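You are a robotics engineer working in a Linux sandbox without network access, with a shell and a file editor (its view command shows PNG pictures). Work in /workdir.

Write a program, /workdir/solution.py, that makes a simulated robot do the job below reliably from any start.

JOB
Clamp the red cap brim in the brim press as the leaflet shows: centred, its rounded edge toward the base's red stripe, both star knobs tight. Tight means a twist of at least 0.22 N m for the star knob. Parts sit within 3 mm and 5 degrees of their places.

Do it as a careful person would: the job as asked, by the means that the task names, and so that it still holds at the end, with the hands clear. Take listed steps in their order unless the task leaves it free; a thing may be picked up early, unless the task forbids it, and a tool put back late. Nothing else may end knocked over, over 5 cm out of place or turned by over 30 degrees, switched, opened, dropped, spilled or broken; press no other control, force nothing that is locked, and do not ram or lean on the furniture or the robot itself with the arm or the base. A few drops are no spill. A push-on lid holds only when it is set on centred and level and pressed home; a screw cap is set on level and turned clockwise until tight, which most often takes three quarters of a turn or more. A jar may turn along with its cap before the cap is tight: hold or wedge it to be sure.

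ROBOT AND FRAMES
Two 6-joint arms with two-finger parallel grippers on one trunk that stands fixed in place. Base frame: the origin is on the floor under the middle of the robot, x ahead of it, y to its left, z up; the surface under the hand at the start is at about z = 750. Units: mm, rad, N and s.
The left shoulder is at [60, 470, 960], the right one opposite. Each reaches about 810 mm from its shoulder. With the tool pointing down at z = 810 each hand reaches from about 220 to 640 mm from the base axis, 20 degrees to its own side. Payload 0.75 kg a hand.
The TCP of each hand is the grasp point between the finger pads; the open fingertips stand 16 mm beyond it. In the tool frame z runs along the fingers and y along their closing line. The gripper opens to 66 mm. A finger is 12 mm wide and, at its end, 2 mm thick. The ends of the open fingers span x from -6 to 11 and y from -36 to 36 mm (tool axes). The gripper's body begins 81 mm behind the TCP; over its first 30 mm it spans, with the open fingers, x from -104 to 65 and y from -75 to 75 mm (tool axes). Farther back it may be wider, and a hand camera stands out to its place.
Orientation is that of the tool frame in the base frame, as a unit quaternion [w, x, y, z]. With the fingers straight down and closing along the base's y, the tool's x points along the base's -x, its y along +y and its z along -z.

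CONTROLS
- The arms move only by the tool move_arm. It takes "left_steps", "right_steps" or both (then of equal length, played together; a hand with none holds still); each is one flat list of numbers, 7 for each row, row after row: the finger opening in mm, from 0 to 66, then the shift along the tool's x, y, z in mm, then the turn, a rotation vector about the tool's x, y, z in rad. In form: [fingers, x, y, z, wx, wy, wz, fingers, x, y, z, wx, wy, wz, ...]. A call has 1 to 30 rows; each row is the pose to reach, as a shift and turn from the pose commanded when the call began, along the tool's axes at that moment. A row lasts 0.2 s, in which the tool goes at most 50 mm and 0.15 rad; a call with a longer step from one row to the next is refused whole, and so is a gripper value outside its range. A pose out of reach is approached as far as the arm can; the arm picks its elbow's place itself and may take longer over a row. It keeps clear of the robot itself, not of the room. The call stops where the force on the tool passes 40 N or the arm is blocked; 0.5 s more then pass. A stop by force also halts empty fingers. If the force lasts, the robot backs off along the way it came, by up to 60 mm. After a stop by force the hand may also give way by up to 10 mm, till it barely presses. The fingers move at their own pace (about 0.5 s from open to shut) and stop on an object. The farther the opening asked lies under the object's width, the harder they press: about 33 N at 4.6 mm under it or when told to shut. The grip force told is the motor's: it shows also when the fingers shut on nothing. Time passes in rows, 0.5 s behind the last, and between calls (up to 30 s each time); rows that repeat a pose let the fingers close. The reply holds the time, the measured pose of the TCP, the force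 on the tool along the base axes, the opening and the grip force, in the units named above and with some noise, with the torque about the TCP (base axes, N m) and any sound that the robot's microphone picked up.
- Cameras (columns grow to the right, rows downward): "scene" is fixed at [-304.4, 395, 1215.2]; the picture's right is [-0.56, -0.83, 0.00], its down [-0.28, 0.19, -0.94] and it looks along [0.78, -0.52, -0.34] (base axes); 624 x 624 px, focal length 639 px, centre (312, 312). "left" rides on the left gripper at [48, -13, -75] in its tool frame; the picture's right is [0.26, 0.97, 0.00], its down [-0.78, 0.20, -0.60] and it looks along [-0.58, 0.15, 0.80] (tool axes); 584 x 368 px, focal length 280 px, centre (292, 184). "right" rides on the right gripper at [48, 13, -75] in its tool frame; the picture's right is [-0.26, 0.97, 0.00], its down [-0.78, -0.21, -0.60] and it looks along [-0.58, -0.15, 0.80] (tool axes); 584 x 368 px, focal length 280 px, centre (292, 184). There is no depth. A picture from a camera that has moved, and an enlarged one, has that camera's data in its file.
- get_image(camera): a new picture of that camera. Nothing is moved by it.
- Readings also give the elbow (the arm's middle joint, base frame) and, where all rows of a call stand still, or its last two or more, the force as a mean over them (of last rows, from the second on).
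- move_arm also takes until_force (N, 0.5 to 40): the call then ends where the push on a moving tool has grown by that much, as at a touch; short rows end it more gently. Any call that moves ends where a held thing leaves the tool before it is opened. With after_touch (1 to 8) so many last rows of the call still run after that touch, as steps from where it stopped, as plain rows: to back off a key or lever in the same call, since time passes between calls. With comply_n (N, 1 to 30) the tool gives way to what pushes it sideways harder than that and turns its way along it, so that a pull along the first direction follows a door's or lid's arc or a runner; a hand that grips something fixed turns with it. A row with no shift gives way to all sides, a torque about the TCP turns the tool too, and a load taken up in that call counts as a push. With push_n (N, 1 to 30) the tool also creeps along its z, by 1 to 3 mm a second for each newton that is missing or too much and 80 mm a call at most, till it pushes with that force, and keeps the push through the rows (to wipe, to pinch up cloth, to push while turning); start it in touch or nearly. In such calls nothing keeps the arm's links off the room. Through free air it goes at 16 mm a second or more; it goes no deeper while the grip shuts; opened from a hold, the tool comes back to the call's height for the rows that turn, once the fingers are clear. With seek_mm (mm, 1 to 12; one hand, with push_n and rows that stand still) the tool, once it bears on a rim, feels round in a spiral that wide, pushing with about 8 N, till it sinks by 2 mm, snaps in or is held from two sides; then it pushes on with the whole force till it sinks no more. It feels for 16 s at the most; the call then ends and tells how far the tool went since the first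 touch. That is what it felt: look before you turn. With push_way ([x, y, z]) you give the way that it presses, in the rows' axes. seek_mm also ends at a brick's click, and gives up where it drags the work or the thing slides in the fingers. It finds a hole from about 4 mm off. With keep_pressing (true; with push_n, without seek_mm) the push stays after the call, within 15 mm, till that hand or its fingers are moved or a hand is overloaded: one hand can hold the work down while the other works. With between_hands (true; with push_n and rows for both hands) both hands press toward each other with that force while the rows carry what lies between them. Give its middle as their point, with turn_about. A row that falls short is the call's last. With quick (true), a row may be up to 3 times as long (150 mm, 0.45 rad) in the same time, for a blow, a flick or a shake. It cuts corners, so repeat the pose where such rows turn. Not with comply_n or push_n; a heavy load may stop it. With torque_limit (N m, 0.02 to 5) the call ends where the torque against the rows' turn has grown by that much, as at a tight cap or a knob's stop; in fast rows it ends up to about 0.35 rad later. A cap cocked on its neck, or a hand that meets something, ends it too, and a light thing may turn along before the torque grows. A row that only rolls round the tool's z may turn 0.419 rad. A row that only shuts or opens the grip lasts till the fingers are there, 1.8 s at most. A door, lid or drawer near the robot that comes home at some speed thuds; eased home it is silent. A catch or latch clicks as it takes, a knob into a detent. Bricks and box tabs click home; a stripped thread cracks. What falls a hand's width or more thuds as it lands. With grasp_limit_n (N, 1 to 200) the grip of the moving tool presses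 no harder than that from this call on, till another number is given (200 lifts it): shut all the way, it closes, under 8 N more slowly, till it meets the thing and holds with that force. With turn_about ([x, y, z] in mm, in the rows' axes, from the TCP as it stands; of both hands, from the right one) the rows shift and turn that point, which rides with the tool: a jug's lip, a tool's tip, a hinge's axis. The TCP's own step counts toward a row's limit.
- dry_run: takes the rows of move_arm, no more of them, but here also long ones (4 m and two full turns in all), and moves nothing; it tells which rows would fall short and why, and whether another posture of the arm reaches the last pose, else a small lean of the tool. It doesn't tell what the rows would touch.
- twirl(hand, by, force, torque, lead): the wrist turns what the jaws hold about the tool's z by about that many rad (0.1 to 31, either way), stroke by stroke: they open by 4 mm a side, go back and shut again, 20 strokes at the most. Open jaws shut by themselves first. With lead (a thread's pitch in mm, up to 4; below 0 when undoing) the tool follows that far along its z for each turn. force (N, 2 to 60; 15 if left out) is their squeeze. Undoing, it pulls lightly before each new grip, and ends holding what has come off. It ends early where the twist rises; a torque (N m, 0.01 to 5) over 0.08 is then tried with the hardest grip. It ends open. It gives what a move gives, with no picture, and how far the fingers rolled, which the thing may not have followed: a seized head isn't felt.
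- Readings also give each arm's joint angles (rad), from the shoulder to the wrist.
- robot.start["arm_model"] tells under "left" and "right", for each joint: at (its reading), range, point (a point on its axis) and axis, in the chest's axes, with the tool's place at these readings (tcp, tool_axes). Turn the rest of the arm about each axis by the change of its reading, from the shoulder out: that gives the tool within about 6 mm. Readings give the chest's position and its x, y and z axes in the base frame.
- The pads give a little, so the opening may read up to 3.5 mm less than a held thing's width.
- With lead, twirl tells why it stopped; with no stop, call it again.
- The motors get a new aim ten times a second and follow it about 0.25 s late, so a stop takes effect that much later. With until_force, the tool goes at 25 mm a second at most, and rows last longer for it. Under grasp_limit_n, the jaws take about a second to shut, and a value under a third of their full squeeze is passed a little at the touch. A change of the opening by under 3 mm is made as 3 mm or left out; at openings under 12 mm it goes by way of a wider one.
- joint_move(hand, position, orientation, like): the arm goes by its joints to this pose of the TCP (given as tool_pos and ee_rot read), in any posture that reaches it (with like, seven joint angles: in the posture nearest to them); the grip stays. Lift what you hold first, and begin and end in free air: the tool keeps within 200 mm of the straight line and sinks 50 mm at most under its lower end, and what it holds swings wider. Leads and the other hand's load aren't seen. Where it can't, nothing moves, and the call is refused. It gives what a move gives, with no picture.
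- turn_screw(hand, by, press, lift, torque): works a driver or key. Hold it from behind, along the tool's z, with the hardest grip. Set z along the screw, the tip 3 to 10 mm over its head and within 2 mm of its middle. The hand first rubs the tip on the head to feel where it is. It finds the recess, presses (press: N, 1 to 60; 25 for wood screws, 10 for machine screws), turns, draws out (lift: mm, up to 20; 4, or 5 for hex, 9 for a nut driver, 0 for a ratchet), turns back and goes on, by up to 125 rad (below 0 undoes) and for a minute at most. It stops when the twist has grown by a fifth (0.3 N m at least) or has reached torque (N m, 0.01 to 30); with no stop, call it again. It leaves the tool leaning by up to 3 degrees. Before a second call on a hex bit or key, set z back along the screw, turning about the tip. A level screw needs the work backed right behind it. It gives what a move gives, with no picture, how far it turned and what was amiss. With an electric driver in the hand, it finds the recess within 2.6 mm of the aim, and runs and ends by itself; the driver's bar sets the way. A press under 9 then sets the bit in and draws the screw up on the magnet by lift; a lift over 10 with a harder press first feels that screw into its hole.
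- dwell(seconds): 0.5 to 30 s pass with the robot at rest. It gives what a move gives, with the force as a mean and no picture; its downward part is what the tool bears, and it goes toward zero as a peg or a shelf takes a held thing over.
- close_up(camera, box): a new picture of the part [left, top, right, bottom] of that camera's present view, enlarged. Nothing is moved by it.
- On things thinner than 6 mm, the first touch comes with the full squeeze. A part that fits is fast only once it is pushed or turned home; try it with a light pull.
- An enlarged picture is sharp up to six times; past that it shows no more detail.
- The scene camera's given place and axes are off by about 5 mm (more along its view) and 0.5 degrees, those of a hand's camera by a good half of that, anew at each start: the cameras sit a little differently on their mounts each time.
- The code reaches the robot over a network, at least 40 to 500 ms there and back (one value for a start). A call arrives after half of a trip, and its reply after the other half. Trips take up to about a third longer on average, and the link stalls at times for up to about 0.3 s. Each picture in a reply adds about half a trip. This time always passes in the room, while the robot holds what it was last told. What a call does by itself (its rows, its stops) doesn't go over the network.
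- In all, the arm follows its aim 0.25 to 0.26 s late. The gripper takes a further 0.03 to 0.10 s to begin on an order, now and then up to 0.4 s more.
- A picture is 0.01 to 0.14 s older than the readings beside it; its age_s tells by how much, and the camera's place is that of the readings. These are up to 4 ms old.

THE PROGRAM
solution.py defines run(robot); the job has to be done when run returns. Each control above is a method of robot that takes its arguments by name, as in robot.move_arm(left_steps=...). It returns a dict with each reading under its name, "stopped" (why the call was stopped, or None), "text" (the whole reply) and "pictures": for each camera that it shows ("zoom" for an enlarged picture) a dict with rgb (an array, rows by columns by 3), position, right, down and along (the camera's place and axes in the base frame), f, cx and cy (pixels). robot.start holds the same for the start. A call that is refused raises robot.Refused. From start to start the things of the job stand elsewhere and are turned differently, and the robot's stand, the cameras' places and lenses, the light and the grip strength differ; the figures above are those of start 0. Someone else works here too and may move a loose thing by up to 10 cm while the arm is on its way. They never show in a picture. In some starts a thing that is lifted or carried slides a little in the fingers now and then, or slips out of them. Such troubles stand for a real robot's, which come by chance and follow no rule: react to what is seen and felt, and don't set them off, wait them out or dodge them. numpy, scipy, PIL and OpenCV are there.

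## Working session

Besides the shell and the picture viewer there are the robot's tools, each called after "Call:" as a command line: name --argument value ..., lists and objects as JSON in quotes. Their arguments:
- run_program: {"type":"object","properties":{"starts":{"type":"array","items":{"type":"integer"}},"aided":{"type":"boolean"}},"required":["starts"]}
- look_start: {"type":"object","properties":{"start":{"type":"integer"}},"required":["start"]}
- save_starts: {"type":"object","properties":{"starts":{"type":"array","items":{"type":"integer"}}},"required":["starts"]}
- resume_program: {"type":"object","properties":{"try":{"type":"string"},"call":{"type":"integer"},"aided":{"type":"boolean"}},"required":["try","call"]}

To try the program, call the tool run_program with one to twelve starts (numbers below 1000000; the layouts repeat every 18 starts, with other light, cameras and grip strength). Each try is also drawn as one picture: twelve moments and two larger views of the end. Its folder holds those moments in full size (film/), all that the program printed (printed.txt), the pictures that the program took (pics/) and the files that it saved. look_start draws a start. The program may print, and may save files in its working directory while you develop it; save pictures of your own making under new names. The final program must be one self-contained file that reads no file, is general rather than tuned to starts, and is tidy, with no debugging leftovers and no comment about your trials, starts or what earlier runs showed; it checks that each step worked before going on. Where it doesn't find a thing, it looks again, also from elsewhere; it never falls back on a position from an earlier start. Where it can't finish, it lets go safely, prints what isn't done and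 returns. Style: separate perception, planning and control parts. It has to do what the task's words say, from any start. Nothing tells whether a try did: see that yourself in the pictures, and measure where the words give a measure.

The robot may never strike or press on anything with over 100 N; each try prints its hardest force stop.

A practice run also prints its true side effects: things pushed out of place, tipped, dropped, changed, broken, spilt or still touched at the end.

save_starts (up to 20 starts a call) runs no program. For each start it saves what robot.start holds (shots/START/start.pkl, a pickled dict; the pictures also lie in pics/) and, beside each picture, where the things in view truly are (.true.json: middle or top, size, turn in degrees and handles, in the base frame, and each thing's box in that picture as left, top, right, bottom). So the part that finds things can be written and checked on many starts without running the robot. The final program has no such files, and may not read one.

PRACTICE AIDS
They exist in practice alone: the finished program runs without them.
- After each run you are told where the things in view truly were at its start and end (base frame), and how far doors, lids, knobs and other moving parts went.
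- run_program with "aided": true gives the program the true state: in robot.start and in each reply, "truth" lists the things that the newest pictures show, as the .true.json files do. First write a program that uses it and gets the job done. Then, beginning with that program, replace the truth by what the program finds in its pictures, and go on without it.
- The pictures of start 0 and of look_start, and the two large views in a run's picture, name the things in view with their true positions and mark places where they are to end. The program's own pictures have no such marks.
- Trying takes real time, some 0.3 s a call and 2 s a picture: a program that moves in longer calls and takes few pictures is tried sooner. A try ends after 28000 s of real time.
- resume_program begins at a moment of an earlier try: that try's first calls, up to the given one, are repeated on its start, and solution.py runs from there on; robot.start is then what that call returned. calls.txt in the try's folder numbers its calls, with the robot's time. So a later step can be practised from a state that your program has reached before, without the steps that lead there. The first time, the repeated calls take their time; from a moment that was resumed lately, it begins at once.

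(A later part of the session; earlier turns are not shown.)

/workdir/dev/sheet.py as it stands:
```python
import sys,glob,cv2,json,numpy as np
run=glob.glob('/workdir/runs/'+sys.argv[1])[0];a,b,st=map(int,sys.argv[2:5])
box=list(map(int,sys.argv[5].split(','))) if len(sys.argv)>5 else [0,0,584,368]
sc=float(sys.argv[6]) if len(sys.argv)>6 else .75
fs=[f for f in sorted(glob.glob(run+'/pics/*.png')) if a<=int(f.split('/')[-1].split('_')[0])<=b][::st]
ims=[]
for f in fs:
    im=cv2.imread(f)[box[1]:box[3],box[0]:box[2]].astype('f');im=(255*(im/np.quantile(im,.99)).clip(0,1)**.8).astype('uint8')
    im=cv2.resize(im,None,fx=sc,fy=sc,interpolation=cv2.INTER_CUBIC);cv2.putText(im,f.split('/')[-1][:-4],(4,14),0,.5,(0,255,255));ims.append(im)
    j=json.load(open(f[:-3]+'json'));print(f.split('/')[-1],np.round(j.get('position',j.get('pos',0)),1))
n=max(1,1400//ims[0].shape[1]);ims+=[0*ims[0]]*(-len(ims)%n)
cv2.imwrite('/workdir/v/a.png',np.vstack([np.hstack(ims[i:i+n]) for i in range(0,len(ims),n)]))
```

```bash
cd /workdir && cat src/30_vision.py
```

```text
# ======================================================================================
# Perception: pictures
# ======================================================================================

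OPPONENT = np.array([[1 / 3, 1 / 3, 1 / 3], [1.2, -1.2, 0], [0.6, 0.6, -1.2]], np.float32)
TONE = np.float32(0.001)


class View:
    """A picture, with the readings of both arms when it was taken."""

    def __init__(self, camera, picture, joints, openings):
        self.camera, self.joints, self.openings = camera, joints, openings
        self.rgb = np.asarray(picture["rgb"])
        self.f = picture["f"]
        self.centre = np.array([picture["cx"], picture["cy"]]) - 0.5
        self.size = np.array(self.rgb.shape[1::-1])
        self.table = np.zeros(3)
        self.mask(())

    def project(self, points):
        return points[..., :2] / np.maximum(points[..., 2:], 1) * self.f + self.centre

    def may_show(self, mesh, T):
        """Whether a solid at this pose in the camera's axes is in or near the picture."""
        points = carry(T, mesh.vertices)
        pixels = self.project(points[points[:, 2] > 15])
        return len(pixels) > 0 and (pixels.max(0) > 0).all() and (pixels.min(0) < self.size).all()

    def uncovered(self, solids):
        """The pixels off the border that none of these (mesh, pose in the camera's axes) cover."""
        free = np.ones(self.rgb.shape[:2], np.uint8)
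        for mesh, T in solids:
            corners = carry(T, mesh.vertices)[mesh.faces]
            for triangle in self.project(corners[corners[..., 2].min(1) > 1]):
                cv2.fillConvexPoly(free, np.round(triangle).astype(np.int32), 0)
        return cv2.erode(free, np.ones((5, 5), np.uint8), borderValue=0)

    def mask(self, solids):
        self.free, self.maps = self.uncovered(solids), {}

    def index(self, pixels, level=0):
        """Flat indices of the nearest pixels in the picture shrunk by `level` halvings."""
        width, height = self.size >> level
        spot = ((pixels + 0.5) * ((width, height) / self.size)).astype(np.int32)
        return np.clip(spot[..., 1], 0, height - 1) * width + np.clip(spot[..., 0], 0, width - 1)

    def is_free(self, pixels):
        return self.free.ravel()[self.index(pixels)] > 0

    def shows(self, points, near):
        """How well the picture shows these points in the camera's axes; best up to the distance `near`."""
        return self.is_free(self.project(points)) * np.minimum(1, (near / norm(points)) ** 3)

    def shrunk(self, image, level):
        return cv2.resize(image, tuple(self.size >> level), interpolation=cv2.INTER_AREA)

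    @cached_property
    def tones(self):
        """Brightness and two colour differences, with about the same grain at all levels; in units of TONE."""
        tones = cv2.GaussianBlur(np.sqrt(self.rgb.astype(np.float32) + 4) @ OPPONENT.T, (0, 0), 0.6)
        return np.round(tones / TONE).astype(np.int16)

    @cached_property
    def faint(self):
        """The step in tone that just stands out from the grain."""
        return max(0.15, 2.5 * TONE * np.median(norm(self.tones[::4, 2::4] - self.tones[::4, :-2:4])))

    def share(self, colours):
        """How likely (0 to 255) each pixel shows one of these materials."""
        if "materials" not in self.maps:
            self.maps["materials"] = materials(self.rgb, self.table)
        return sum(self.maps["materials"][name] for name in colours)

    def packed(self, field, level):
        """A field of vectors up to length 1 as bytes; zero where the picture is masked."""
        free = self.shrunk(self.free.astype(np.float32), level) > 0.99
        free = cv2.erode(free.astype(np.uint8), np.ones((3, 3), np.uint8), borderValue=0)
        return (np.round(field.clip(-1, 1) * 127) * free[..., None]).astype(np.int8).reshape(-1, 2)

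    def edge_map(self, level):
        """Per pixel, how distinct an edge is, as a vector at twice the angle of its normal."""
        if level not in self.maps:
            gx, gy = slopes(self.shrunk(self.tones * TONE, level))
            xx, yy, xy = (gx * gx).sum(2), (gy * gy).sum(2), (gx * gy).sum(2)
            self.maps[level] = self.packed(np.dstack([xx - yy, 2 * xy]) / (xx + yy + 0.5 ** 2)[..., None], level)
        return self.maps[level]

    def fade_map(self, colours, level):
        """Per pixel, the way in which these colours fade out. Only the latest colours' maps are kept."""
        maps = self.maps.get("fades", {}).get(colours, {})
        self.maps["fades"] = {colours: maps}
        if level not in maps:
            maps[level] = self.packed(np.dstack(slopes(self.shrunk(self.share(colours), level))) / -255, level)
        return maps[level]

    def edges_near(self, pixels, normals, reach):
        """How far along each normal the likeliest edge lies, and how distinct it is (0 to 1)."""
        half = int(np.ceil(2.5 * reach)) + 2
        steps = np.arange(-half, half + 1)
        along = normals[:, ::-1] * (1, -1)
        grid = (pixels[:, None, None] + along[:, None, None] * np.array([-1.5, 0, 1.5])[:, None, None]
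                + normals[:, None, None] * steps[:, None]).astype(np.float32)
        tones = cv2.remap(self.tones, grid.reshape(len(pixels), -1, 2), None, cv2.INTER_LINEAR,
                          borderMode=cv2.BORDER_REPLICATE).reshape(len(pixels), 3, -1, 3).mean(1) * TONE
        step = norm(tones[:, 2:] - tones[:, :-2])
        before, here, after = step[:, :-2], step[:, 1:-1], step[:, 2:]
        peak = (here >= before) & (here > after) & (here > self.faint)
        merit = peak * np.minimum(here, 2) * np.exp(-0.5 * (steps[2:-2] / reach) ** 2)
        best = np.arange(len(pixels)), merit.argmax(1)
        bend = np.minimum(before - 2 * here + after, -1e-6)
        distance = (steps[2:-2] + 0.5 * (before - after) / bend)[best]
        return distance * peak[best], peak[best] * np.minimum(here[best] / (3 * self.faint), 1)


def slopes(image):
    return cv2.Sobel(image, cv2.CV_32F, 1, 0) / 4, cv2.Sobel(image, cv2.CV_32F, 0, 1) / 4


def hidden(points, solids):
    """Which points lie behind one of the solids (mesh, pose), all in the camera's axes."""
    out = np.zeros(len(points), bool)
    rays = points / points[:, 2:]
    for mesh, T in solids:
        vertices = carry(T, mesh.vertices)
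        near = ~out & (points[:, 2] > vertices[:, 2].min())
        if vertices[:, 2].min() > 5:
            spread = vertices / vertices[:, 2:]
            near &= ((rays >= spread.min(0)) & (rays <= spread.max(0))).all(1)
        if near.any():
            a, b, c = np.moveaxis(vertices[mesh.faces], 1, 0)
            sides = np.stack([np.cross(b, c), np.cross(c, a), np.cross(a, b)])
            volume = (a * sides[0]).sum(1)
            front = volume < -1e-6
            parts = (sides[:, front] / volume[front, None]) @ rays[near].T
            out[near] = ((parts.min(0) > 1e-9) & (parts.sum(0) * (points[near, 2] - 0.4) > 1)).any(0)
    return out


# ======================================================================================
# Perception: fitting a known shape to pictures
# ======================================================================================

HALO = 0.25   # pixels by which a camera may make a whole outline seem wider or narrower


@dataclass
class Sight:
    """A view, the pose of its camera, and the other solids in the camera's axes."""
    view: View
    camera: np.ndarray
    solids: list


class Outline:
    """Points along those edges of a thing at pose T that a camera would see."""

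    def __init__(self, kind, T, sight, count):
        mesh, self.view, self.back = kind.mesh, sight.view, inv(sight.camera)
        seen = self.back @ T
        facing = ((inv(seen)[:3, 3] - mesh.vertices[mesh.faces[:, 0]]) * mesh.normals).sum(1) > 0
        first, second = facing[mesh.edge_faces].T
        chosen = np.flatnonzero((first != second) | (mesh.creased & first & second))
        start, end = np.moveaxis(mesh.vertices[mesh.edges[chosen]], 1, 0)
        lengths = np.cumsum(norm(end - start))
        distance = max(norm(carry(seen, mesh.middle))[0] - mesh.radius / 2, 40)
        gap = max(2.5 * distance / self.view.f, lengths[-1] / count)
        marks = np.arange(gap / 2, lengths[-1], gap)
        on = np.searchsorted(lengths, marks)
        self.tangents = unit(end - start)[on]
        self.points = end[on] - self.tangents * (lengths[on] - marks)[:, None]
        self.rim = (first != second)[chosen][on]
        outward = mesh.normals[mesh.edge_faces[chosen][on]].sum(1)
        across = np.cross(self.points - inv(seen)[:3, 3], self.tangents)
        self.tangents *= np.where((across * outward).sum(1) < 0, -1, 1)[:, None]
        self.keep((carry(seen, self.points)[:, 2] > 15) & kind.plain(self.points))
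        self.keep(~hidden(carry(seen, self.points), [(mesh, seen)] + sight.solids))
        self.place(T)

    def keep(self, which):
        self.points, self.tangents, self.rim = self.points[which], self.tangents[which], self.rim[which]

    def place(self, T):
        """Pixels, outward normals, and the slope of each point's move along its normal by twist."""
        seen = self.back @ T
        points = carry(seen, self.points)
        across = np.cross(points, self.tangents @ seen[:3, :3].T)
        across /= np.maximum(norm(across[:, :2]), 1e-9)[:, None]
        self.pixels, self.normals = self.view.project(points), across[:, :2]
        self.scale = self.view.f / np.maximum(points[:, 2], 1)
        slope = across * self.scale[:, None] @ seen[:3, :3]
        self.slopes = np.c_[slope, np.cross(self.points, slope)]

    def evidence(self, colours, poses, level):
        """For each of many poses, how well the points lie on edges across their normals where the colours end."""
        pixels = self.view.project(carry((self.back @ poses).astype(np.float32), self.points.astype(np.float32)))
        at, (x, y) = self.view.index(pixels, level), self.normals.T
        terms = [(self.view.edge_map(level), np.c_[x * x - y * y, 2 * x * y])]
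        if colours:
            terms.append((self.view.fade_map(colours, level), self.normals))
        return np.mean([field[at].reshape(len(poses), -1) @ ways.ravel().astype(np.float32)
                        for field, ways in terms], 0) / 127


@dataclass
class Fit:
    """A fitted pose. A twist x from it costs x'Hx / 2 - g'x, with H information and g pull."""
    pose: np.ndarray
    information: np.ndarray = field(default_factory=lambda: np.zeros((6, 6)))
    pull: np.ndarray = field(default_factory=lambda: np.zeros(6))
    points: int = 0        # points of the rim in view
    match: float = 0.0     # the share of them that lie on an edge
    detail: float = 0.0    # that share among the points of the inner edges
    enough: float = 0.55

    @property
    def merit(self):
        """For choosing between fits of one thing in one picture."""
        return self.match + 0.5 * self.detail

    @property
    def good(self):
        return self.points >= 20 and self.match >= self.enough


def search(kind, sights, T, spread, colours):
    """The best pose that the covariance allows: by the rim and these colours, or without any by all edges."""
    outlines = [Outline(kind, T, sight, 260) for sight in sights]
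    outlines = [outline for outline in outlines if outline.rim.sum() > 5]
    if not outlines:
        return T
    extent = max(np.ptp(outline.pixels, axis=0).min() for outline in outlines)
    for outline in outlines if colours else ():
        outline.keep(outline.rim)
        outline.place(T)
    slopes = np.vstack([outline.slopes for outline in outlines])
    root = np.linalg.cholesky(spread)
    motion = (slopes @ root).T @ (slopes @ root) / len(slopes)
    blur = np.sqrt(np.trace(motion))
    if blur < 1.0:
        return T
    top = int(np.clip(np.log2(min(blur / 2, extent / 7) + 1e-9), 0, 3))
    draw = np.random.default_rng(0).standard_normal
    trials = np.vstack([np.zeros(6), draw((int(np.clip(100 * (blur / 2 ** top) ** 2, 200, 3000)), 6))])
    for level in np.repeat(np.arange(top, -1, -1), 2):
        poses = T @ nudge(trials @ root.T)
        merit = sum(outline.evidence(colours, poses, level) for outline in outlines)
        best = trials[np.argsort(0.5 * (trials ** 2).sum(1) - 150 * merit / len(slopes))[:20]]
        jitter = np.linalg.cholesky(np.linalg.inv(4 * np.eye(6) + motion / (0.45 * 2 ** level) ** 2))
        trials = np.vstack([best, np.repeat(best, 15, 0) + draw((300, 6)) @ jitter.T])
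    return T @ nudge(root @ best[0])


def fit(kind, sights, guess, spread, by_colour=True):
    """Fit a thing's edges to the pictures, from a guess with this covariance of twist."""
    T = search(kind, sights, guess, spread, kind.colours if by_colour else ())
    stiffness = np.linalg.inv(spread)
    for reach in (2.0, 1.5, 1.2, 1.0, 1.0):
        if reach in (2.0, 1.2):
            outlines = [Outline(kind, T, sight, 700) for sight in sights]
            for outline in outlines:
                outline.keep(outline.view.is_free(outline.pixels))
        result, counts = Fit(T), np.zeros(4, int)
        for outline in (outline for outline in outlines if len(outline.points)):
            outline.place(T)
            slack = max(1.0, 0.25 * np.median(outline.scale))
            miss, clear = outline.view.edges_near(outline.pixels, outline.normals, reach * slack)
            weight = clear * np.where(outline.rim, 1, 0.5) / (1 + (miss / (0.6 * reach * slack)) ** 2) ** 2
            weight /= (0.4 * slack) ** 2 * max(1, weight.sum() / 25)
            terms = np.c_[outline.slopes, miss, outline.rim]
            sums = terms.T @ (terms * weight[:, None])
            sums -= np.outer(sums[7], sums[7]) / (sums[7, 7] + HALO ** -2)
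            result.information += sums[:6, :6]
            result.pull += sums[:6, 6]
            on_edge = (clear > 0) & (np.abs(miss) < 0.9 * slack)
            counts += np.sum([outline.rim, ~outline.rim, outline.rim & on_edge, ~outline.rim & on_edge], 1)
        result.points, (result.match, result.detail) = counts[0], counts[2:] / np.maximum(counts[:2], 1)
        if kind.round:
            result.information[5] = result.information[:, 5] = result.pull[5] = 0
        T = T @ nudge(np.linalg.solve(result.information + stiffness,
                                      result.pull - stiffness @ offset(guess, T)))
    return result


def colour_match(kind, sights, T):
    """How well the visible surface of a thing at pose T shows the colours it should."""
    points, normals = kind.surface
    agreed, counted = np.zeros((2, len(kind.coats)))
    for sight in sights:
        seen = inv(sight.camera) @ T
        spots = carry(seen, points)
        pixels = sight.view.project(spots)
        facing = -(unit(spots) * (normals @ seen[:3, :3].T)).sum(1)
        weights = np.where(facing > 0.2, facing, 0) * sight.view.is_free(pixels)
        weights[weights > 0] *= ~hidden(spots[weights > 0], [(kind.mesh, seen)] + sight.solids)
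        for i, (colours, where) in enumerate(kind.coats):
            share = sight.view.share(colours).ravel()[sight.view.index(pixels)] / 255
            agreed[i] += (weights * share)[where(points)].sum()
            counted[i] += weights[where(points)].sum()
    return (agreed / np.maximum(counted, 1e-9)) @ np.sqrt(counted) / max(np.sqrt(counted).sum(), 1e-9)


# ======================================================================================
# Perception: searching the table for a kind of thing by its colours
# ======================================================================================

class Grid:
    """Square cells over a part of the table; maps on it are indexed [x, y]."""

    def __init__(self, low, high, cell):
        self.low, self.cell = np.array(low, float), cell
        self.shape = tuple(((high - self.low) // cell).astype(int) + 1)

    def index(self, points):
        cells = np.nan_to_num(np.round((points[..., :2] - self.low) / self.cell)).astype(int)
        return np.clip(cells[..., 0], 0, self.shape[0] - 1), np.clip(cells[..., 1], 0, self.shape[1] - 1)

    def point(self, i, j):
        return self.low + self.cell * np.stack([i, j], -1)

    def sample(self, sight, image, height):
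        """A picture's values at the cells raised to this height; zero behind the camera."""
        view = sight.view
        lens = np.array([[view.f, 0, view.centre[0]], [0, view.f, view.centre[1]], [0, 0, 1]])
        cells = np.array([[0, self.cell, self.low[0]], [self.cell, 0, self.low[1]], [0, 0, height], [0, 0, 1]])
        mapping = lens @ inv(sight.camera)[:3] @ cells
        i, j = np.ogrid[:self.shape[0], :self.shape[1]]
        ahead = mapping[2, 0] * j + mapping[2, 1] * i + mapping[2, 2] > 20
        return ahead * cv2.warpPerspective(image, mapping, self.shape[::-1],
                                           flags=cv2.INTER_LINEAR | cv2.WARP_INVERSE_MAP)


def disc(radius):
    return cv2.getStructuringElement(cv2.MORPH_ELLIPSE, (2 * int(radius) + 1,) * 2)


class ColourVolume:
    """For layers of cells above the table, how much of a colour all pictures show there."""
    LAYER = 7.0

    def __init__(self, sights, grid):
        self.sights, self.grid, self.layers, self.shares = sights, grid, {}, {}

    def layer(self, colours, number):
        if (colours, number) not in self.layers:
            if colours not in self.shares:
                self.shares[colours] = [s.view.free * (s.view.share(colours) if colours else 255) for s in self.sights]
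            total = sum(self.grid.sample(sight, share, TABLE + number * self.LAYER) / np.float32(255)
                        for sight, share in zip(self.sights, self.shares[colours]))
            self.layers[colours, number] = total / (self.layer((), number) + 0.3) if colours else total
        return self.layers[colours, number]

    def mean(self, colours, points):
        """For each cell, the mean share at these points taken relative to it."""
        total = np.zeros(self.grid.shape, np.float32)
        for x, y, z in points:
            i, j = int(round(x / self.grid.cell)), int(round(y / self.grid.cell))
            values = self.layer(colours, int(round((z - TABLE) / self.LAYER)))
            target = total[max(-i, 0):max(len(total) - i, 0), max(-j, 0):max(total.shape[1] - j, 0)]
            target += values[max(i, 0):, max(j, 0):][:target.shape[0], :target.shape[1]]
        return total / len(points)

    def proposals(self, kind, count, allowed=True, floor=None):
        """Likely (score, roll, yaw, x, y) of a kind: its colours inside, and not around it."""
        points, normals = kind.surface
        out = []
        for roll, period in kind.rests:
            T = kind.resting(roll, 0, 0, 0, floor or TABLE + (BOARD_TOP + kind.lifts[-1]) / 2)
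            upward = (normals @ T[:3, :3].T)[:, 2] > -0.5
            patches = [(colours, carry(T, points[where(points) & upward])) for colours, where in kind.coats]
            weights = np.sqrt([len(spots) for _, spots in patches if len(spots)]) ** (1 + kind.small)
            patches = [(colours, spots[::len(spots) // 24 + 1]) for colours, spots in patches if len(spots)]
            corners = carry(T, kind.mesh.vertices)
            rays = turn_z(np.arange(16) * WHOLE / 16 + 0.2)[:, :3, 0]
            reach = ((np.abs(corners[:, :2]).max(0) + 9) / np.abs(rays[:, :2])).min(1)
            around = rays * reach[:, None] + Z * corners[:, 2].mean()
            yaws = np.arange(0, max(period, 0.01), np.clip(7 / kind.mesh.radius, 0.1, WHOLE / 12))
            inside = [[self.mean(colours, carry(turn, spots)) for colours, spots in patches] for turn in turn_z(yaws)]
            outside = [self.mean(kind.colours, carry(turn, around)) for turn in turn_z(yaws)]
            scores = np.average(inside, 1, weights) - 0.6 * np.array(outside)
            best = scores.max(0) * allowed
            peaks = np.argwhere((best == ndimage.maximum_filter(best, 7)) & (best > 0.08))
            out += [(best[i, j], roll, yaws[scores[:, i, j].argmax()], *self.grid.point(i, j)) for i, j in peaks]
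        return sorted(out, reverse=True)[:count]
```

```bash
cd /workdir && python dev/sheet.py 037_start320 236 258 1 0,0,584,368 0.8
```

```text
236_right.png [ 403.3  -55.  1011.9]
238_right.png [ 420.2 -286.6  968.3]
240_right.png [ 420.2 -287.1  916.9]
244_right.png [ 419.5 -286.4  926.4]
246_right.png [401.3 -40.  956.2]
248_right.png [405.1 -43.  934. ]
252_right.png [406.7 -41.1 955. ]
254_right.png [406.3 -43.5 935.2]
256_right.png [405.9 -45.7 930.9]
258_right.png [407.6 -45.  933.5]
```

View /workdir/v/a.png

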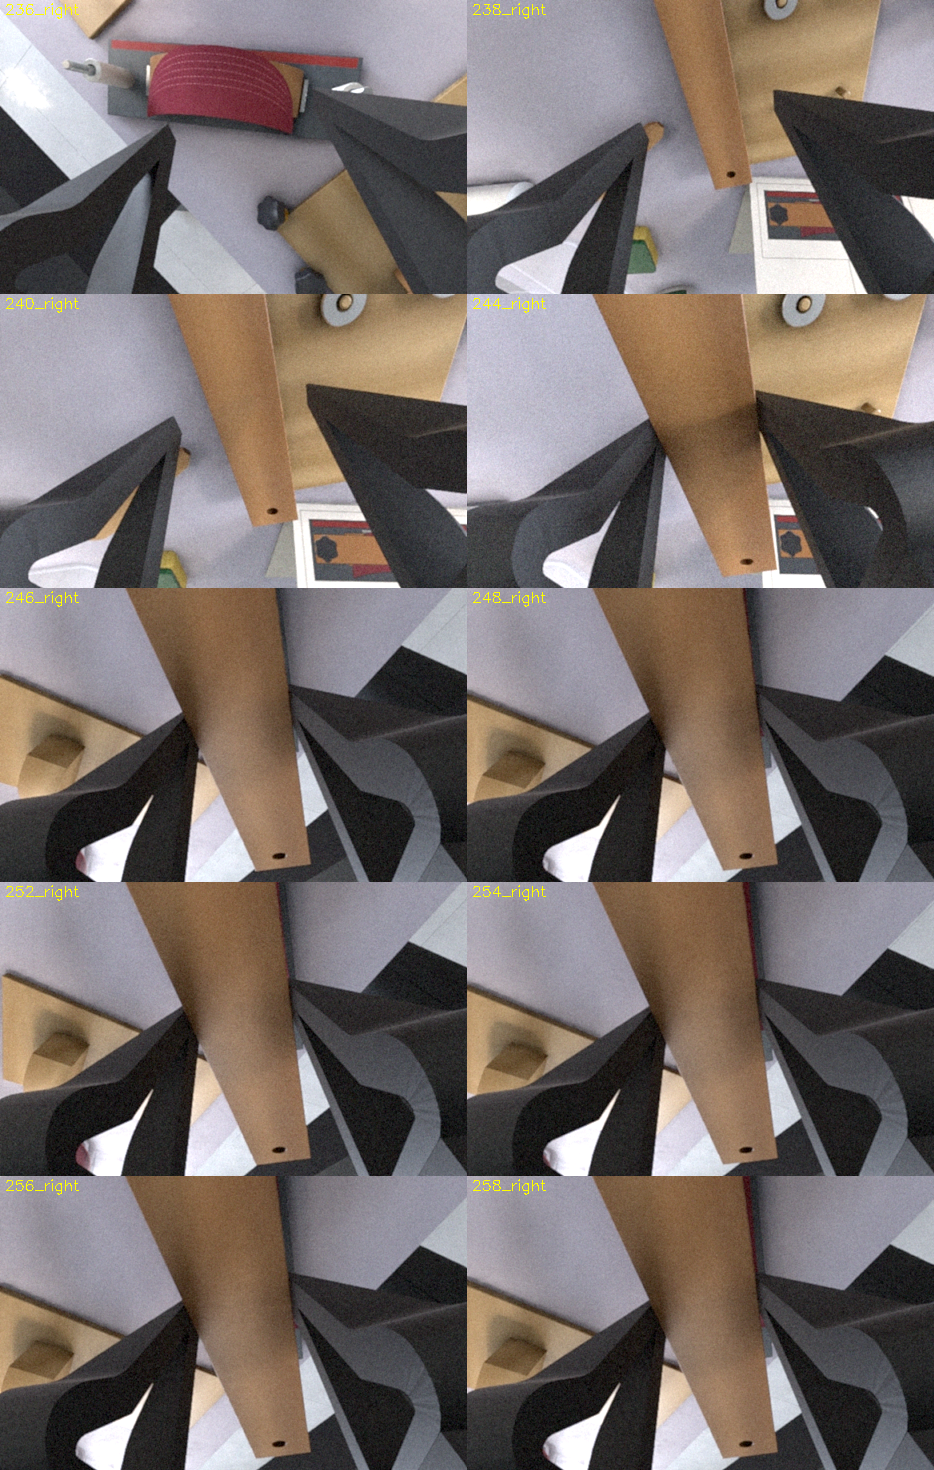

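```bash
cd /workdir && cat dev/probes.py dev/rep.py && ls src dev && cat build.py
```

```text
import sys,glob,re
for run in sorted(sum((glob.glob('/workdir/runs/'+a+'*') for a in sys.argv[1:]),[])):
    try: L=open(run+'/trace.txt').read().split('\n')
    except: continue
    out=[];cur=None
    for l in L:
        m=re.search(r'\] (SET_DOWN|LET_GO|TAKE|REFIND|FILL|PRINT Trouble)(.*)',l)
        if m:
            if cur: out.append(cur);cur=None
            if m[1]=='SET_DOWN': cur=[m[2].split()[0][:2],0,0,'']
        elif cur and '  at ' in l:
            cur[1]+=1;cur[2]=cur[2] or int(l.split('tilt ')[1].split()[0]);cur[3]=l.split('at ')[1][0]
    print(run.split('/')[-1][:3],run.split('start')[-1],' '.join('%s%s:%d/%d'%(k,h,n//2,t) for k,n,t,h in out if k in('wa','sl','up','st')))
"""python rep.py 020 : short report of each try of a batch"""
import sys,glob,re,pickle,numpy as np
for run in sorted(glob.glob('/workdir/runs/%s*'%sys.argv[1])):
    T=open(run+'/trace.txt').read().splitlines();ev=[]
    for l in T:
        m=re.match(r'\[(\d+) (\d+)s\] (.*)',l)
        if not m: ev.append(l.strip()[:70]) if 'Error' in l else None;continue
        n,t,x=m.groups();w=x.split()
        if w[0]=='TAKE': ev.append(w[1][:3].replace('sta','kno')+w[-1][0].upper()+n)
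        elif w[0] in('ROLL_OVER','DRAW_CLEAR'): ev.append(w[0]+n)
        elif w[0]=='CENTRE': ev.append('C'+n)
        elif w[0]=='DRAG': ev.append('D')
        elif w[0]=='REFIND': ev.append('RF'+n)
        elif w[0]=='TIGHTEN': ev.append('T'+n)
        elif w[0]=='PRINT' and w[1] in('Trouble:','Giving','undone'): ev.append('<%s %s>'%(n,' '.join(w[2:]).replace('the ','')[:60]))
        elif w[0]=='END': ev.append('END %ss real%s'%(t,w[-1]))
    s=int(run.split('start')[1]);print(run.split('/')[-1],'L%d:'%(s%18),*ev)
dev:
G.json
__pycache__
all.sh
all2.sh
an1.py
b1.py
b10.py
b11.py
b2.py
b2a.txt
b2b.txt
b3.py
b4.py
b5.py
b6.py
b7.py
b8.py
b9.py
ba.py
bias.py
bias2.py
br.py
br2.py
cal_0.pkl
cal_1.pkl
cal_10.pkl
cal_11.pkl
cal_12.pkl
cal_13.pkl
cal_14.pkl
cal_15.pkl
cal_16.pkl
cal_17.pkl
cal_2.pkl
cal_3.pkl
cal_4.pkl
cal_5.pkl
cal_6.pkl
cal_7.pkl
cal_8.pkl
cal_9.pkl
cams.pkl
chk.py
cks
colours.pkl
dbg.py
div.py
dv.py
e1.py
e2.py
ed.py
edge.py
eng.py
f1.py
f2.py
f3.py
f4.py
f5.py
fnd.py
init.pkl
kin.py
km.py
known_0.npy
known_1.npy
known_10.npy
known_11.npy
known_12.npy
known_13.npy
known_14.npy
known_15.npy
known_16.npy
known_17.npy
known_2.npy
known_3.npy
known_4.npy
known_5.npy
known_6.npy
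known_7.npy
known_8.npy
known_9.npy
log.py
m1.py
m2.py
m3.py
m4.py
m5.py
m6.py
mem.txt
mk2.py
mkck.py
mock.py
mon.sh
o0.txt
o1.txt
o2.txt
ob.py
old.py
probes.py
raw.py
rep.py
resume.txt
rp.py
shapes.py
sheet.py
slips.py
sol.py
st_0.pkl
st_1.pkl
st_10.pkl
st_11.pkl
st_12.pkl
st_13.pkl
st_14.pkl
st_15.pkl
st_16.pkl
st_17.pkl
st_2.pkl
st_3.pkl
st_4.pkl
st_5.pkl
st_6.pkl
st_7.pkl
st_8.pkl
st_9.pkl
state.pkl
t1.py
t2.py
t3.py
t4.py
t5.py
t6.py
t7.py
t_crop.py
t_dump.py
t_e2.py
t_e3.py
t_e4.py
t_e5.py
t_e6.py
t_e7.py
t_e8.py
t_e9.py
t_edge.py
t_hold.py
t_leaf.py
t_m.py
t_mc.py
t_mem.py
t_roll.py
t_s2.py
t_surv.py
t_w.py
tru.py
u1.py
u10.py
u11.py
u2.py
u3.py
u4.py
u5.py
u6.py
u7.py
u8.py
u9.py
unused.py
w1.py
w2.py
w3.py
w4.py
wa.py
x_fine.py
x_ins.py
x_job.py
x_ramp.py
x_stop.py
x_survey.py

src:
00_head.py
10_geometry.py
20_shapes.py
25_kinds.py
28_colour.py
30_vision.py
35_world.py
40_eyes.py
50_planning.py
60_control.py
65_skills.py
70_job.py
import glob,sys
def text(): return ''.join(open(f).read() for f in sorted(glob.glob('/workdir/src/[0-9]*.py'))).rstrip()+'\n'
if __name__=='__main__':
    t=text();open('/workdir/dev/sol.py','w').write(t)
    if len(sys.argv)>1:
        tail='' if sys.argv[1]=='final' else '\n\n'+''.join(open('/workdir/dev/'+a+'.py').read() for a in sys.argv[1:])
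        open('/workdir/solution.py','w').write(t+tail)
```

```bash
cd /workdir && cat src/35_world.py
```

```text
# ======================================================================================
# Perception: one estimate of where the things, the hands and the cameras truly are
# ======================================================================================

@dataclass(eq=False)
class Thing:
    """A thing, with its pose in its parent: the room (None), a hand or another thing."""
    kind: Kind
    parent: object
    local: np.ndarray
    slot: slice = None
    prior: tuple = None
    plainness: float = 1.0   # how well its edges show in this light
    lost_at: object = None   # where it was lost, until a touch confirms that it has been found


def spread_of(kind, T, across, up, tilt, yaw):
    """The covariance of twist for these deviations, in the parent's axes about the middle."""
    about = adjoint(inv(T) @ shift(*carry(T, kind.mesh.middle)[0]))
    return about @ np.diag(np.square([across, across, up, tilt, tilt, yaw])) @ about.T


class World:
    """An iterated Kalman filter over the things' poses and the errors of arms and cameras.

    An arm's errors are the pose of its stand, joint offsets, flex under its own weight,
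    the camera's mount, and a slack that is renewed as the arm moves.
    """

    ARM_ERRORS = {"stand": [4, 4, 4, 0.012, 0.012, 0.001], "joints": [0.035] * 6,
                  "flex": [1e-6, 0.015, 0.015, 0.006, 0.006, 1e-6], "slack": [0.001] * 6,
                  "mount": [2.7, 2.7, 4.5, 0.006, 0.006, 0.006]}
    SCENE_ERROR = [5, 5, 9, 0.009, 0.009, 0.009]
    SIGHTING_ERROR = np.diag(np.square([0.1] * 3 + [0.0005] * 3))

    def __init__(self, start):
        self.arms = {hand: Kinematics(start, hand) for hand in HANDS}
        errors = {(hand, name): size for hand in HANDS for name, size in self.ARM_ERRORS.items()}
        errors["scene", "mount"] = self.SCENE_ERROR
        self.slots = {key: slice(6 * i, 6 * i + 6) for i, key in enumerate(errors)}
        self.sizes = np.concatenate(list(errors.values()))
        self.cov = np.diag(self.sizes ** 2)
        self.errors = np.zeros(len(self.cov))
        self.mounts = {name: camera_pose(picture) for name, picture in start["pictures"].items()}
        for hand in HANDS:
            self.mounts[hand] = inv(self.arms[hand].start_tool) @ self.mounts[hand]
        self.last_joints = {hand: self.arms[hand].read(start) for hand in HANDS}
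        self.things = []

    def all(self, kind):
        return [thing for thing in self.things if thing.kind is kind]

    def missing(self, kind):
        """How many are still to be found: there are two of each small thing, and one of the others."""
        return 1 + kind.small - len(self.all(kind))

    # ---- poses

    def error(self, *key):
        return self.errors[self.slots[key]]

    def stand(self, hand):
        at = shift(*self.arms[hand].shoulder)
        return at @ nudge(self.error(hand, "stand")) @ inv(at)

    def bend(self, hand, q):
        """How far the true joint angles lie from those read."""
        return (self.error(hand, "joints") + self.error(hand, "slack")
                + self.error(hand, "flex") * self.arms[hand].loads(q))

    def tool(self, hand, q):
        """The true tool poses for these joint readings."""
        return self.stand(hand) @ self.arms[hand].tool(q + self.bend(hand, q))

    def joints_for(self, hand, T):
        """The joint readings for these true tool poses; NaN beyond the reach."""
        q = self.arms[hand].solve(inv(self.stand(hand)) @ T)
        return q - self.bend(hand, q - self.error(hand, "joints"))

    def mount(self, camera):
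        return self.mounts[camera] @ nudge(self.error(camera, "mount"))

    def pose(self, what, joints=None):
        """The pose in the room of a thing or a hand."""
        if what is None:
            return np.eye(4)
        if isinstance(what, Thing):
            return self.pose(what.parent, joints) @ what.local
        return self.tool(what, (joints or self.last_joints)[what])

    def camera(self, view):
        return self.pose(view.camera if view.camera in HANDS else None, view.joints) @ self.mount(view.camera)

    def motion(self, what, joints):
        """How each entry of the state moves a thing or a hand, as twists in the room."""
        if isinstance(what, Thing):
            out = self.motion(what.parent, joints)
            if what.slot:
                out[:, what.slot] = adjoint(self.pose(what, joints))
            return out
        out = np.zeros((6, len(self.cov)))
        if what in HANDS:
            arm, q = self.arms[what], joints[what]
            screws = adjoint(self.stand(what)) @ arm.screws(q + self.bend(what, q))
            out[:, self.slots[what, "stand"]] = adjoint(shift(*arm.shoulder))
            out[:, self.slots[what, "joints"]] = out[:, self.slots[what, "slack"]] = screws
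            out[:, self.slots[what, "flex"]] = screws * arm.loads(q)
        return out

    def relative(self, view, thing):
        """A thing's pose in a camera, and how the state moves it there (in the thing's axes)."""
        T, camera = self.pose(thing, view.joints), self.camera(view)
        motion = self.motion(thing, view.joints) - self.motion(view.camera, view.joints)
        motion[:, self.slots[view.camera, "mount"]] -= adjoint(camera)
        return inv(camera) @ T, adjoint(inv(T)) @ motion

    # ---- changes

    def add(self, kind, local, spread, parent=None):
        thing = Thing(kind, parent, local, slice(len(self.cov), len(self.cov) + 6))
        self.cov = np.pad(self.cov, (0, 6))
        self.things.append(thing)
        self.put(thing, parent, local, spread)
        return thing

    def put(self, thing, parent, local, spread):
        """Forget what was known of a thing's pose and take this instead."""
        thing.parent, thing.local, thing.prior, thing.lost_at = parent, local, (local, spread), None
        self.cov[thing.slot] = self.cov[:, thing.slot] = 0
        self.cov[thing.slot, thing.slot] = spread

    def redefine(self, thing, twin):
        """Take other axes for a thing that looks the same in them."""
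        thing.local = thing.local @ twin
        self.cov[thing.slot] = adjoint(inv(twin)) @ self.cov[thing.slot]
        self.cov[:, thing.slot] = self.cov[:, thing.slot] @ adjoint(inv(twin)).T

    def loosen(self, thing, spread):
        self.cov[thing.slot, thing.slot] += spread

    def follow(self, joints):
        """Take new joint readings; the farther an arm went, the less of its slack remains."""
        for hand in HANDS:
            kept = np.exp(-norm(joints[hand] - self.last_joints[hand]) / 0.4)
            slot = self.slots[hand, "slack"]
            self.errors[slot] *= kept
            self.cov[slot] *= kept
            self.cov[:, slot] *= kept
            self.cov[slot, slot] += (1 - kept ** 2) * np.diag(np.square(self.ARM_ERRORS["slack"]))
        self.last_joints = dict(joints)

    def correct(self, step):
        self.errors += step[:len(self.errors)]
        for thing in self.things:
            thing.local = thing.local @ nudge(step[thing.slot])

    def absorb(self, view, thing, found):
        """Update the state with a fit whose pose is in the camera's axes."""
        total = np.zeros(len(self.cov))
        for _ in range(3):
            T, slope = self.relative(view, thing)
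            lever = self.cov @ slope.T
            gain = np.linalg.inv(np.eye(6) + found.information @ (slope @ lever + self.SIGHTING_ERROR))
            step = lever @ gain @ (found.pull - found.information @ (offset(found.pose, T) - slope @ total))
            self.correct(step - total)
            total = step
        self.cov -= lever @ gain @ found.information @ lever.T
        self.cov = (self.cov + self.cov.T) / 2

    def slack_in(self, slope):
        """The covariance of a sighting's twist that no lasting error of the arms explains."""
        columns = [slope[:, self.slots[hand, "slack"]] * self.ARM_ERRORS["slack"] for hand in HANDS]
        return sum(part @ part.T for part in columns) + self.SIGHTING_ERROR

    def adjust(self, sightings, tolerances):
        """Solve afresh from the priors and many (view, thing, fit); odd ones lose their weight."""
        count = len(self.errors)
        for tolerance in tolerances:
            information, pull = np.zeros_like(self.cov), np.zeros(len(self.cov))
            information[:count, :count], pull[:count] = np.diag(self.sizes ** -2), -self.errors / self.sizes ** 2
            for thing in self.things:
                stiffness = information[thing.slot, thing.slot] = np.linalg.inv(thing.prior[1])
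                pull[thing.slot] = -stiffness @ offset(thing.prior[0], thing.local)
            for view, thing, found in sightings:
                T, slope = self.relative(view, thing)
                gain = np.linalg.inv(np.eye(6) + found.information @ self.slack_in(slope) * tolerance ** 2)
                for hand in HANDS:
                    slope[:, self.slots[hand, "slack"]] = 0
                miss = offset(found.pose, T)
                gain *= found.match ** 2 / (1 + miss @ gain @ found.information @ miss / 12)
                information += slope.T @ gain @ found.information @ slope
                pull += slope.T @ gain @ (found.pull - found.information @ miss)
            self.cov = np.linalg.inv(information)
            self.correct(self.cov @ pull)


def camera_pose(picture):
    axes = [picture["right"], picture["down"], picture["along"]]
    return pose(square_up(np.transpose(axes)), picture["position"])
```

```bash
cd /workdir && python - <<'E'
import cv2,numpy as np,glob
ims=[cv2.resize(cv2.imread(f'runs/037_start{s}/pics/003_scene.png'),(468,468)) for s in (320,295,290,291,292,298)]
cv2.imwrite('v/a.png',np.vstack([np.hstack(ims[:3]),np.hstack(ims[3:])]))
E
cat dev/log.py dev/x_job.py dev/x_stop.py
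```

```text
import pickle as _pickle, time as _time
class Log:
    def __init__(s,robot):
        s.r=robot;s.start=robot.start;s.Refused=robot.Refused;s.log=[('start',{},s.strip(robot.start),None)];s.tag=None
    def strip(s,r):
        r=dict(r);r['pictures']={k:{a:b for a,b in p.items() if a!='rgb'} for k,p in r['pictures'].items()};return r
    def __getattr__(s,n):
        def f(**k):
            try: r=getattr(s.r,n)(**k)
            except s.Refused as e:
                s.log.append((n,k,{'refused':str(e),'pictures':{}},s.tag)); raise
            s.log.append((n,k,s.strip(r),s.tag)); return r
        return f
    def save(s): _pickle.dump(s.log,open('log.pkl','wb'))
import os as _os, traceback as _tb, sys as _sys
_KINDS={k.name:k for k in (BASE,BRIM_BOARD,CLAMP_BOARD,LEAFLET,LOWER,UPPER,BRIM,SLEEVE,WASHER,KNOB)}
_trace=open('trace.txt','w');_R=[None];_T0=_time.time()
def tr(*a): print('[%d %.0fs]'%(len(_R[0].log)-1+_R[0].base,_R[0].clock()),*a,file=_trace,flush=True)
def _clock(s): return next((e[2]['clock'] for e in s.log[::-1] if 'clock' in e[2]),0)
Log.clock=_clock;Log.base=0
_print=print
def print(*a,**k):
    if 'file' in k: return _print(*a,**k)
    tr('PRINT',*a)
    if not str(a[0]).startswith('  '): _print(str(len(_R[0].log)-1+_R[0].base),*[str(x)[:150] for x in a])
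class _P(_pickle.Pickler):
    def persistent_id(s,o):
        if isinstance(o,Kind): return o.name if o.name in _KINDS else 'finger'
        if isinstance(o,Log): return 'robot'
        if isinstance(o,type) and globals().get(o.__name__) is o and o.__module__==Job.__module__: return 'cls:'+o.__name__
        if isinstance(o,View) and not getattr(o,'blank',False): return 'view'
class _U(_pickle.Unpickler):
    def persistent_load(s,i): return _R[0] if i=='robot' else globals()[i[4:]] if i[:4]=='cls:' else _KINDS.get(i)
def _ck(job,name):
    for v in job.worker.blanks.values(): v.blank=True;v.maps={}
    _P(open('ck_%d_%s.pkl'%(len(_R[0].log)-1+_R[0].base,name),'wb')).dump(job)
def _overlay(eyes,v):
    im=np.clip(v.rgb*1.3,0,255).astype('uint8')
    for t in eyes.world.things:
        T=eyes.world.pose(t,v.joints)
        if not v.may_show(t.kind.mesh,inv(eyes.world.camera(v))@T) or t.kind is LEAFLET: continue
        o=Outline(t.kind,T,eyes.sight(v,t),500);ok=v.is_free(o.pixels)
        for (x,y),r in zip(o.pixels[ok]+.5,o.rim[ok]): im[int(y),int(x)]=(0,255,0) if r else (0,255,255)
    return im
_dig,_mea,_look=Eyes.digest,Eyes.measure,Eyes.look;_fits=[]
def _measure(s,v,t,*a,**k):
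    f=_mea(s,v,t,*a,**k)
    if f.points>=20: _fits.append('%s%d'%(t.kind.name.split()[0][:4] if t.kind not in(BRIM_BOARD,CLAMP_BOARD) else 'B',100*f.match))
    return f
def _lk(s,c):
    v=_look(s,c);v.n=len(_R[0].log)-1+_R[0].base;return v
def _digest(s,v,*a,**k):
    _fits.clear();out=_dig(s,v,*a,**k);tr('see',v.camera,v.n,*_fits)
    im=_overlay(s,v);cv2.putText(im,str(v.n),(4,16),0,.55,(255,255,0));cv2.imwrite('obs_%d.jpg'%v.n,im[...,::-1],[1,93]);return out
Eyes.digest,Eyes.measure,Eyes.look=_digest,_measure,_lk
_cand=Eyes.candidates
def _candidates(s,k,v,a,n,*b,**kw):
    C=_cand(s,k,v,a,n,*b,**kw);tr('cand',k.name,*['%d@%s'%(100*c[0],k.middle_at(c[1]).round().astype(int).tolist()) for c in C[:n+1]]);return C
Eyes.candidates=_candidates
_fol=Arm.follow
def _follow(s,path,*a,**k):
    _fol(s,path,*a,**k);g=s.world.tool(s.hand,path[-1]);t=s.tool
    tr('  at',s.hand,t[:3,3].round(1),'miss',(t-g)[:3,3].round(1),'tilt %.0f'%np.degrees(np.arccos(-t[2,2])),'F',s.reading('ft_force'),'op',s.reading('opening'))
Arm.follow=_follow
def _wrap(cls,n):
    f=getattr(cls,n)
    def g(s,*a,**k):
        tr(n.upper(),*[x.kind.name if isinstance(x,(Thing,Seat)) else x if isinstance(x,(str,float,int)) else np.round(x).tolist() if np.size(x)<4 else '' for x in a if not isinstance(x,Kind)])
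        if cls is Job and n in('fill','place_base','finish'): _ck(s,n+(a[0].kind.name.split()[0] if a else ''))
        return f(s,*a,**k)
    setattr(cls,n,g)
for _c,_n in((Job,'fill place_base check_brim inspect'),(Worker,'take set_down let_go drag tighten refind centre draw_clear roll_over'),(Arm,'')):
    for _m in _n.split():
        if hasattr(_c,_m): _wrap(_c,_m)
np.set_printoptions(suppress=True,linewidth=200)
def run(robot):
    robot=_R[0]=Log(robot)
    try:
        if 'scene' not in robot.start['pictures'] or robot.start.get('clock',0)>1:
            f=min(open('/workdir/dev/resume.txt').read().split(),key=lambda f:abs(_U(open(f,'rb')).load().worker.link.reply['clock']-robot.start['clock']));robot.base=int(f.split('ck_')[1].split('_')[0]);job=_U(open(f,'rb')).load();job.worker.link.reply=dict(job.worker.link.reply,**{k:v for k,v in robot.start.items() if k!='pictures'})
            Job.survey=lambda s:None;job.worker.link.arms=job.worker.arms
            job.world.follow({h:a.read(robot.start) for h,a in job.world.arms.items()})
            for a in job.worker.arms.values():
                if not a.in_step: a.aim=a.q
            if 'place_base' not in f: Job.place_base=lambda s:None
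        else: job=Job(robot)
        try: job.work()
        except Trouble as e: print('Giving up:',e)
        job.leave();print('undone',[s.kind.name for s in job.seats if not s.done])
    except Exception:
        t=_tb.format_exc();tr(t);_print(t[-130:])
    finally:
        tr('END real %.0f'%(_time.time()-_T0));robot.save()
_miss=Job.miss
def _m(s,t,seat):
    m=s.offset(t,seat);tr('PRINT','   miss',t.kind.name,m[:3].round(1),np.degrees(m[3:]).round(1));return _miss(s,t,seat)
Job.miss=_m
_stroke,_dt=Worker.stroke,Worker.draw_tight
def _st(s,h,seat,*a,**k):
    arm=s.arms[h];q=arm.q[5];out=_stroke(s,h,seat,*a,**k)
    tr('PRINT','   stroke',out,round(arm.q[5]-q,2),round(arm.twist,2),arm.tool[:3,3].round(1),arm.reading('ft_force'),arm.reading('opening'));return out
def _d(s,h,idle):
    arm=s.arms[h];q=arm.q[5];out=_dt(s,h,idle);tr('PRINT','   twist',out,round(arm.twist,2),round(idle,2),round(arm.q[5]-q,2));return out
Worker.stroke,Worker.draw_tight=_st,_d
_co=Arm.carry_on
def _carry(s,path,*a):
    _co(s,path,*a);g=s.world.tool(s.hand,path[-1]);t=s.tool
    tr('  push',s.hand,t[:3,3].round(1),'miss',(t-g)[:3,3].round(1),'tilt %.0f'%np.degrees(np.arccos(-t[2,2])),'F',s.reading('ft_force'))
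Arm.carry_on=_carry
_lu=Worker.line_up
def _line(s,t,seat):
    _lu(s,t,seat);tr('  lined',s.way_off(seat,t).round(1),'held',t.local[:3,3].round(1),t.local[:3,2].round(2))
Worker.line_up=_line
def _stop(s,seat): raise Trouble('stop')
Job.screw_on=_stop
```

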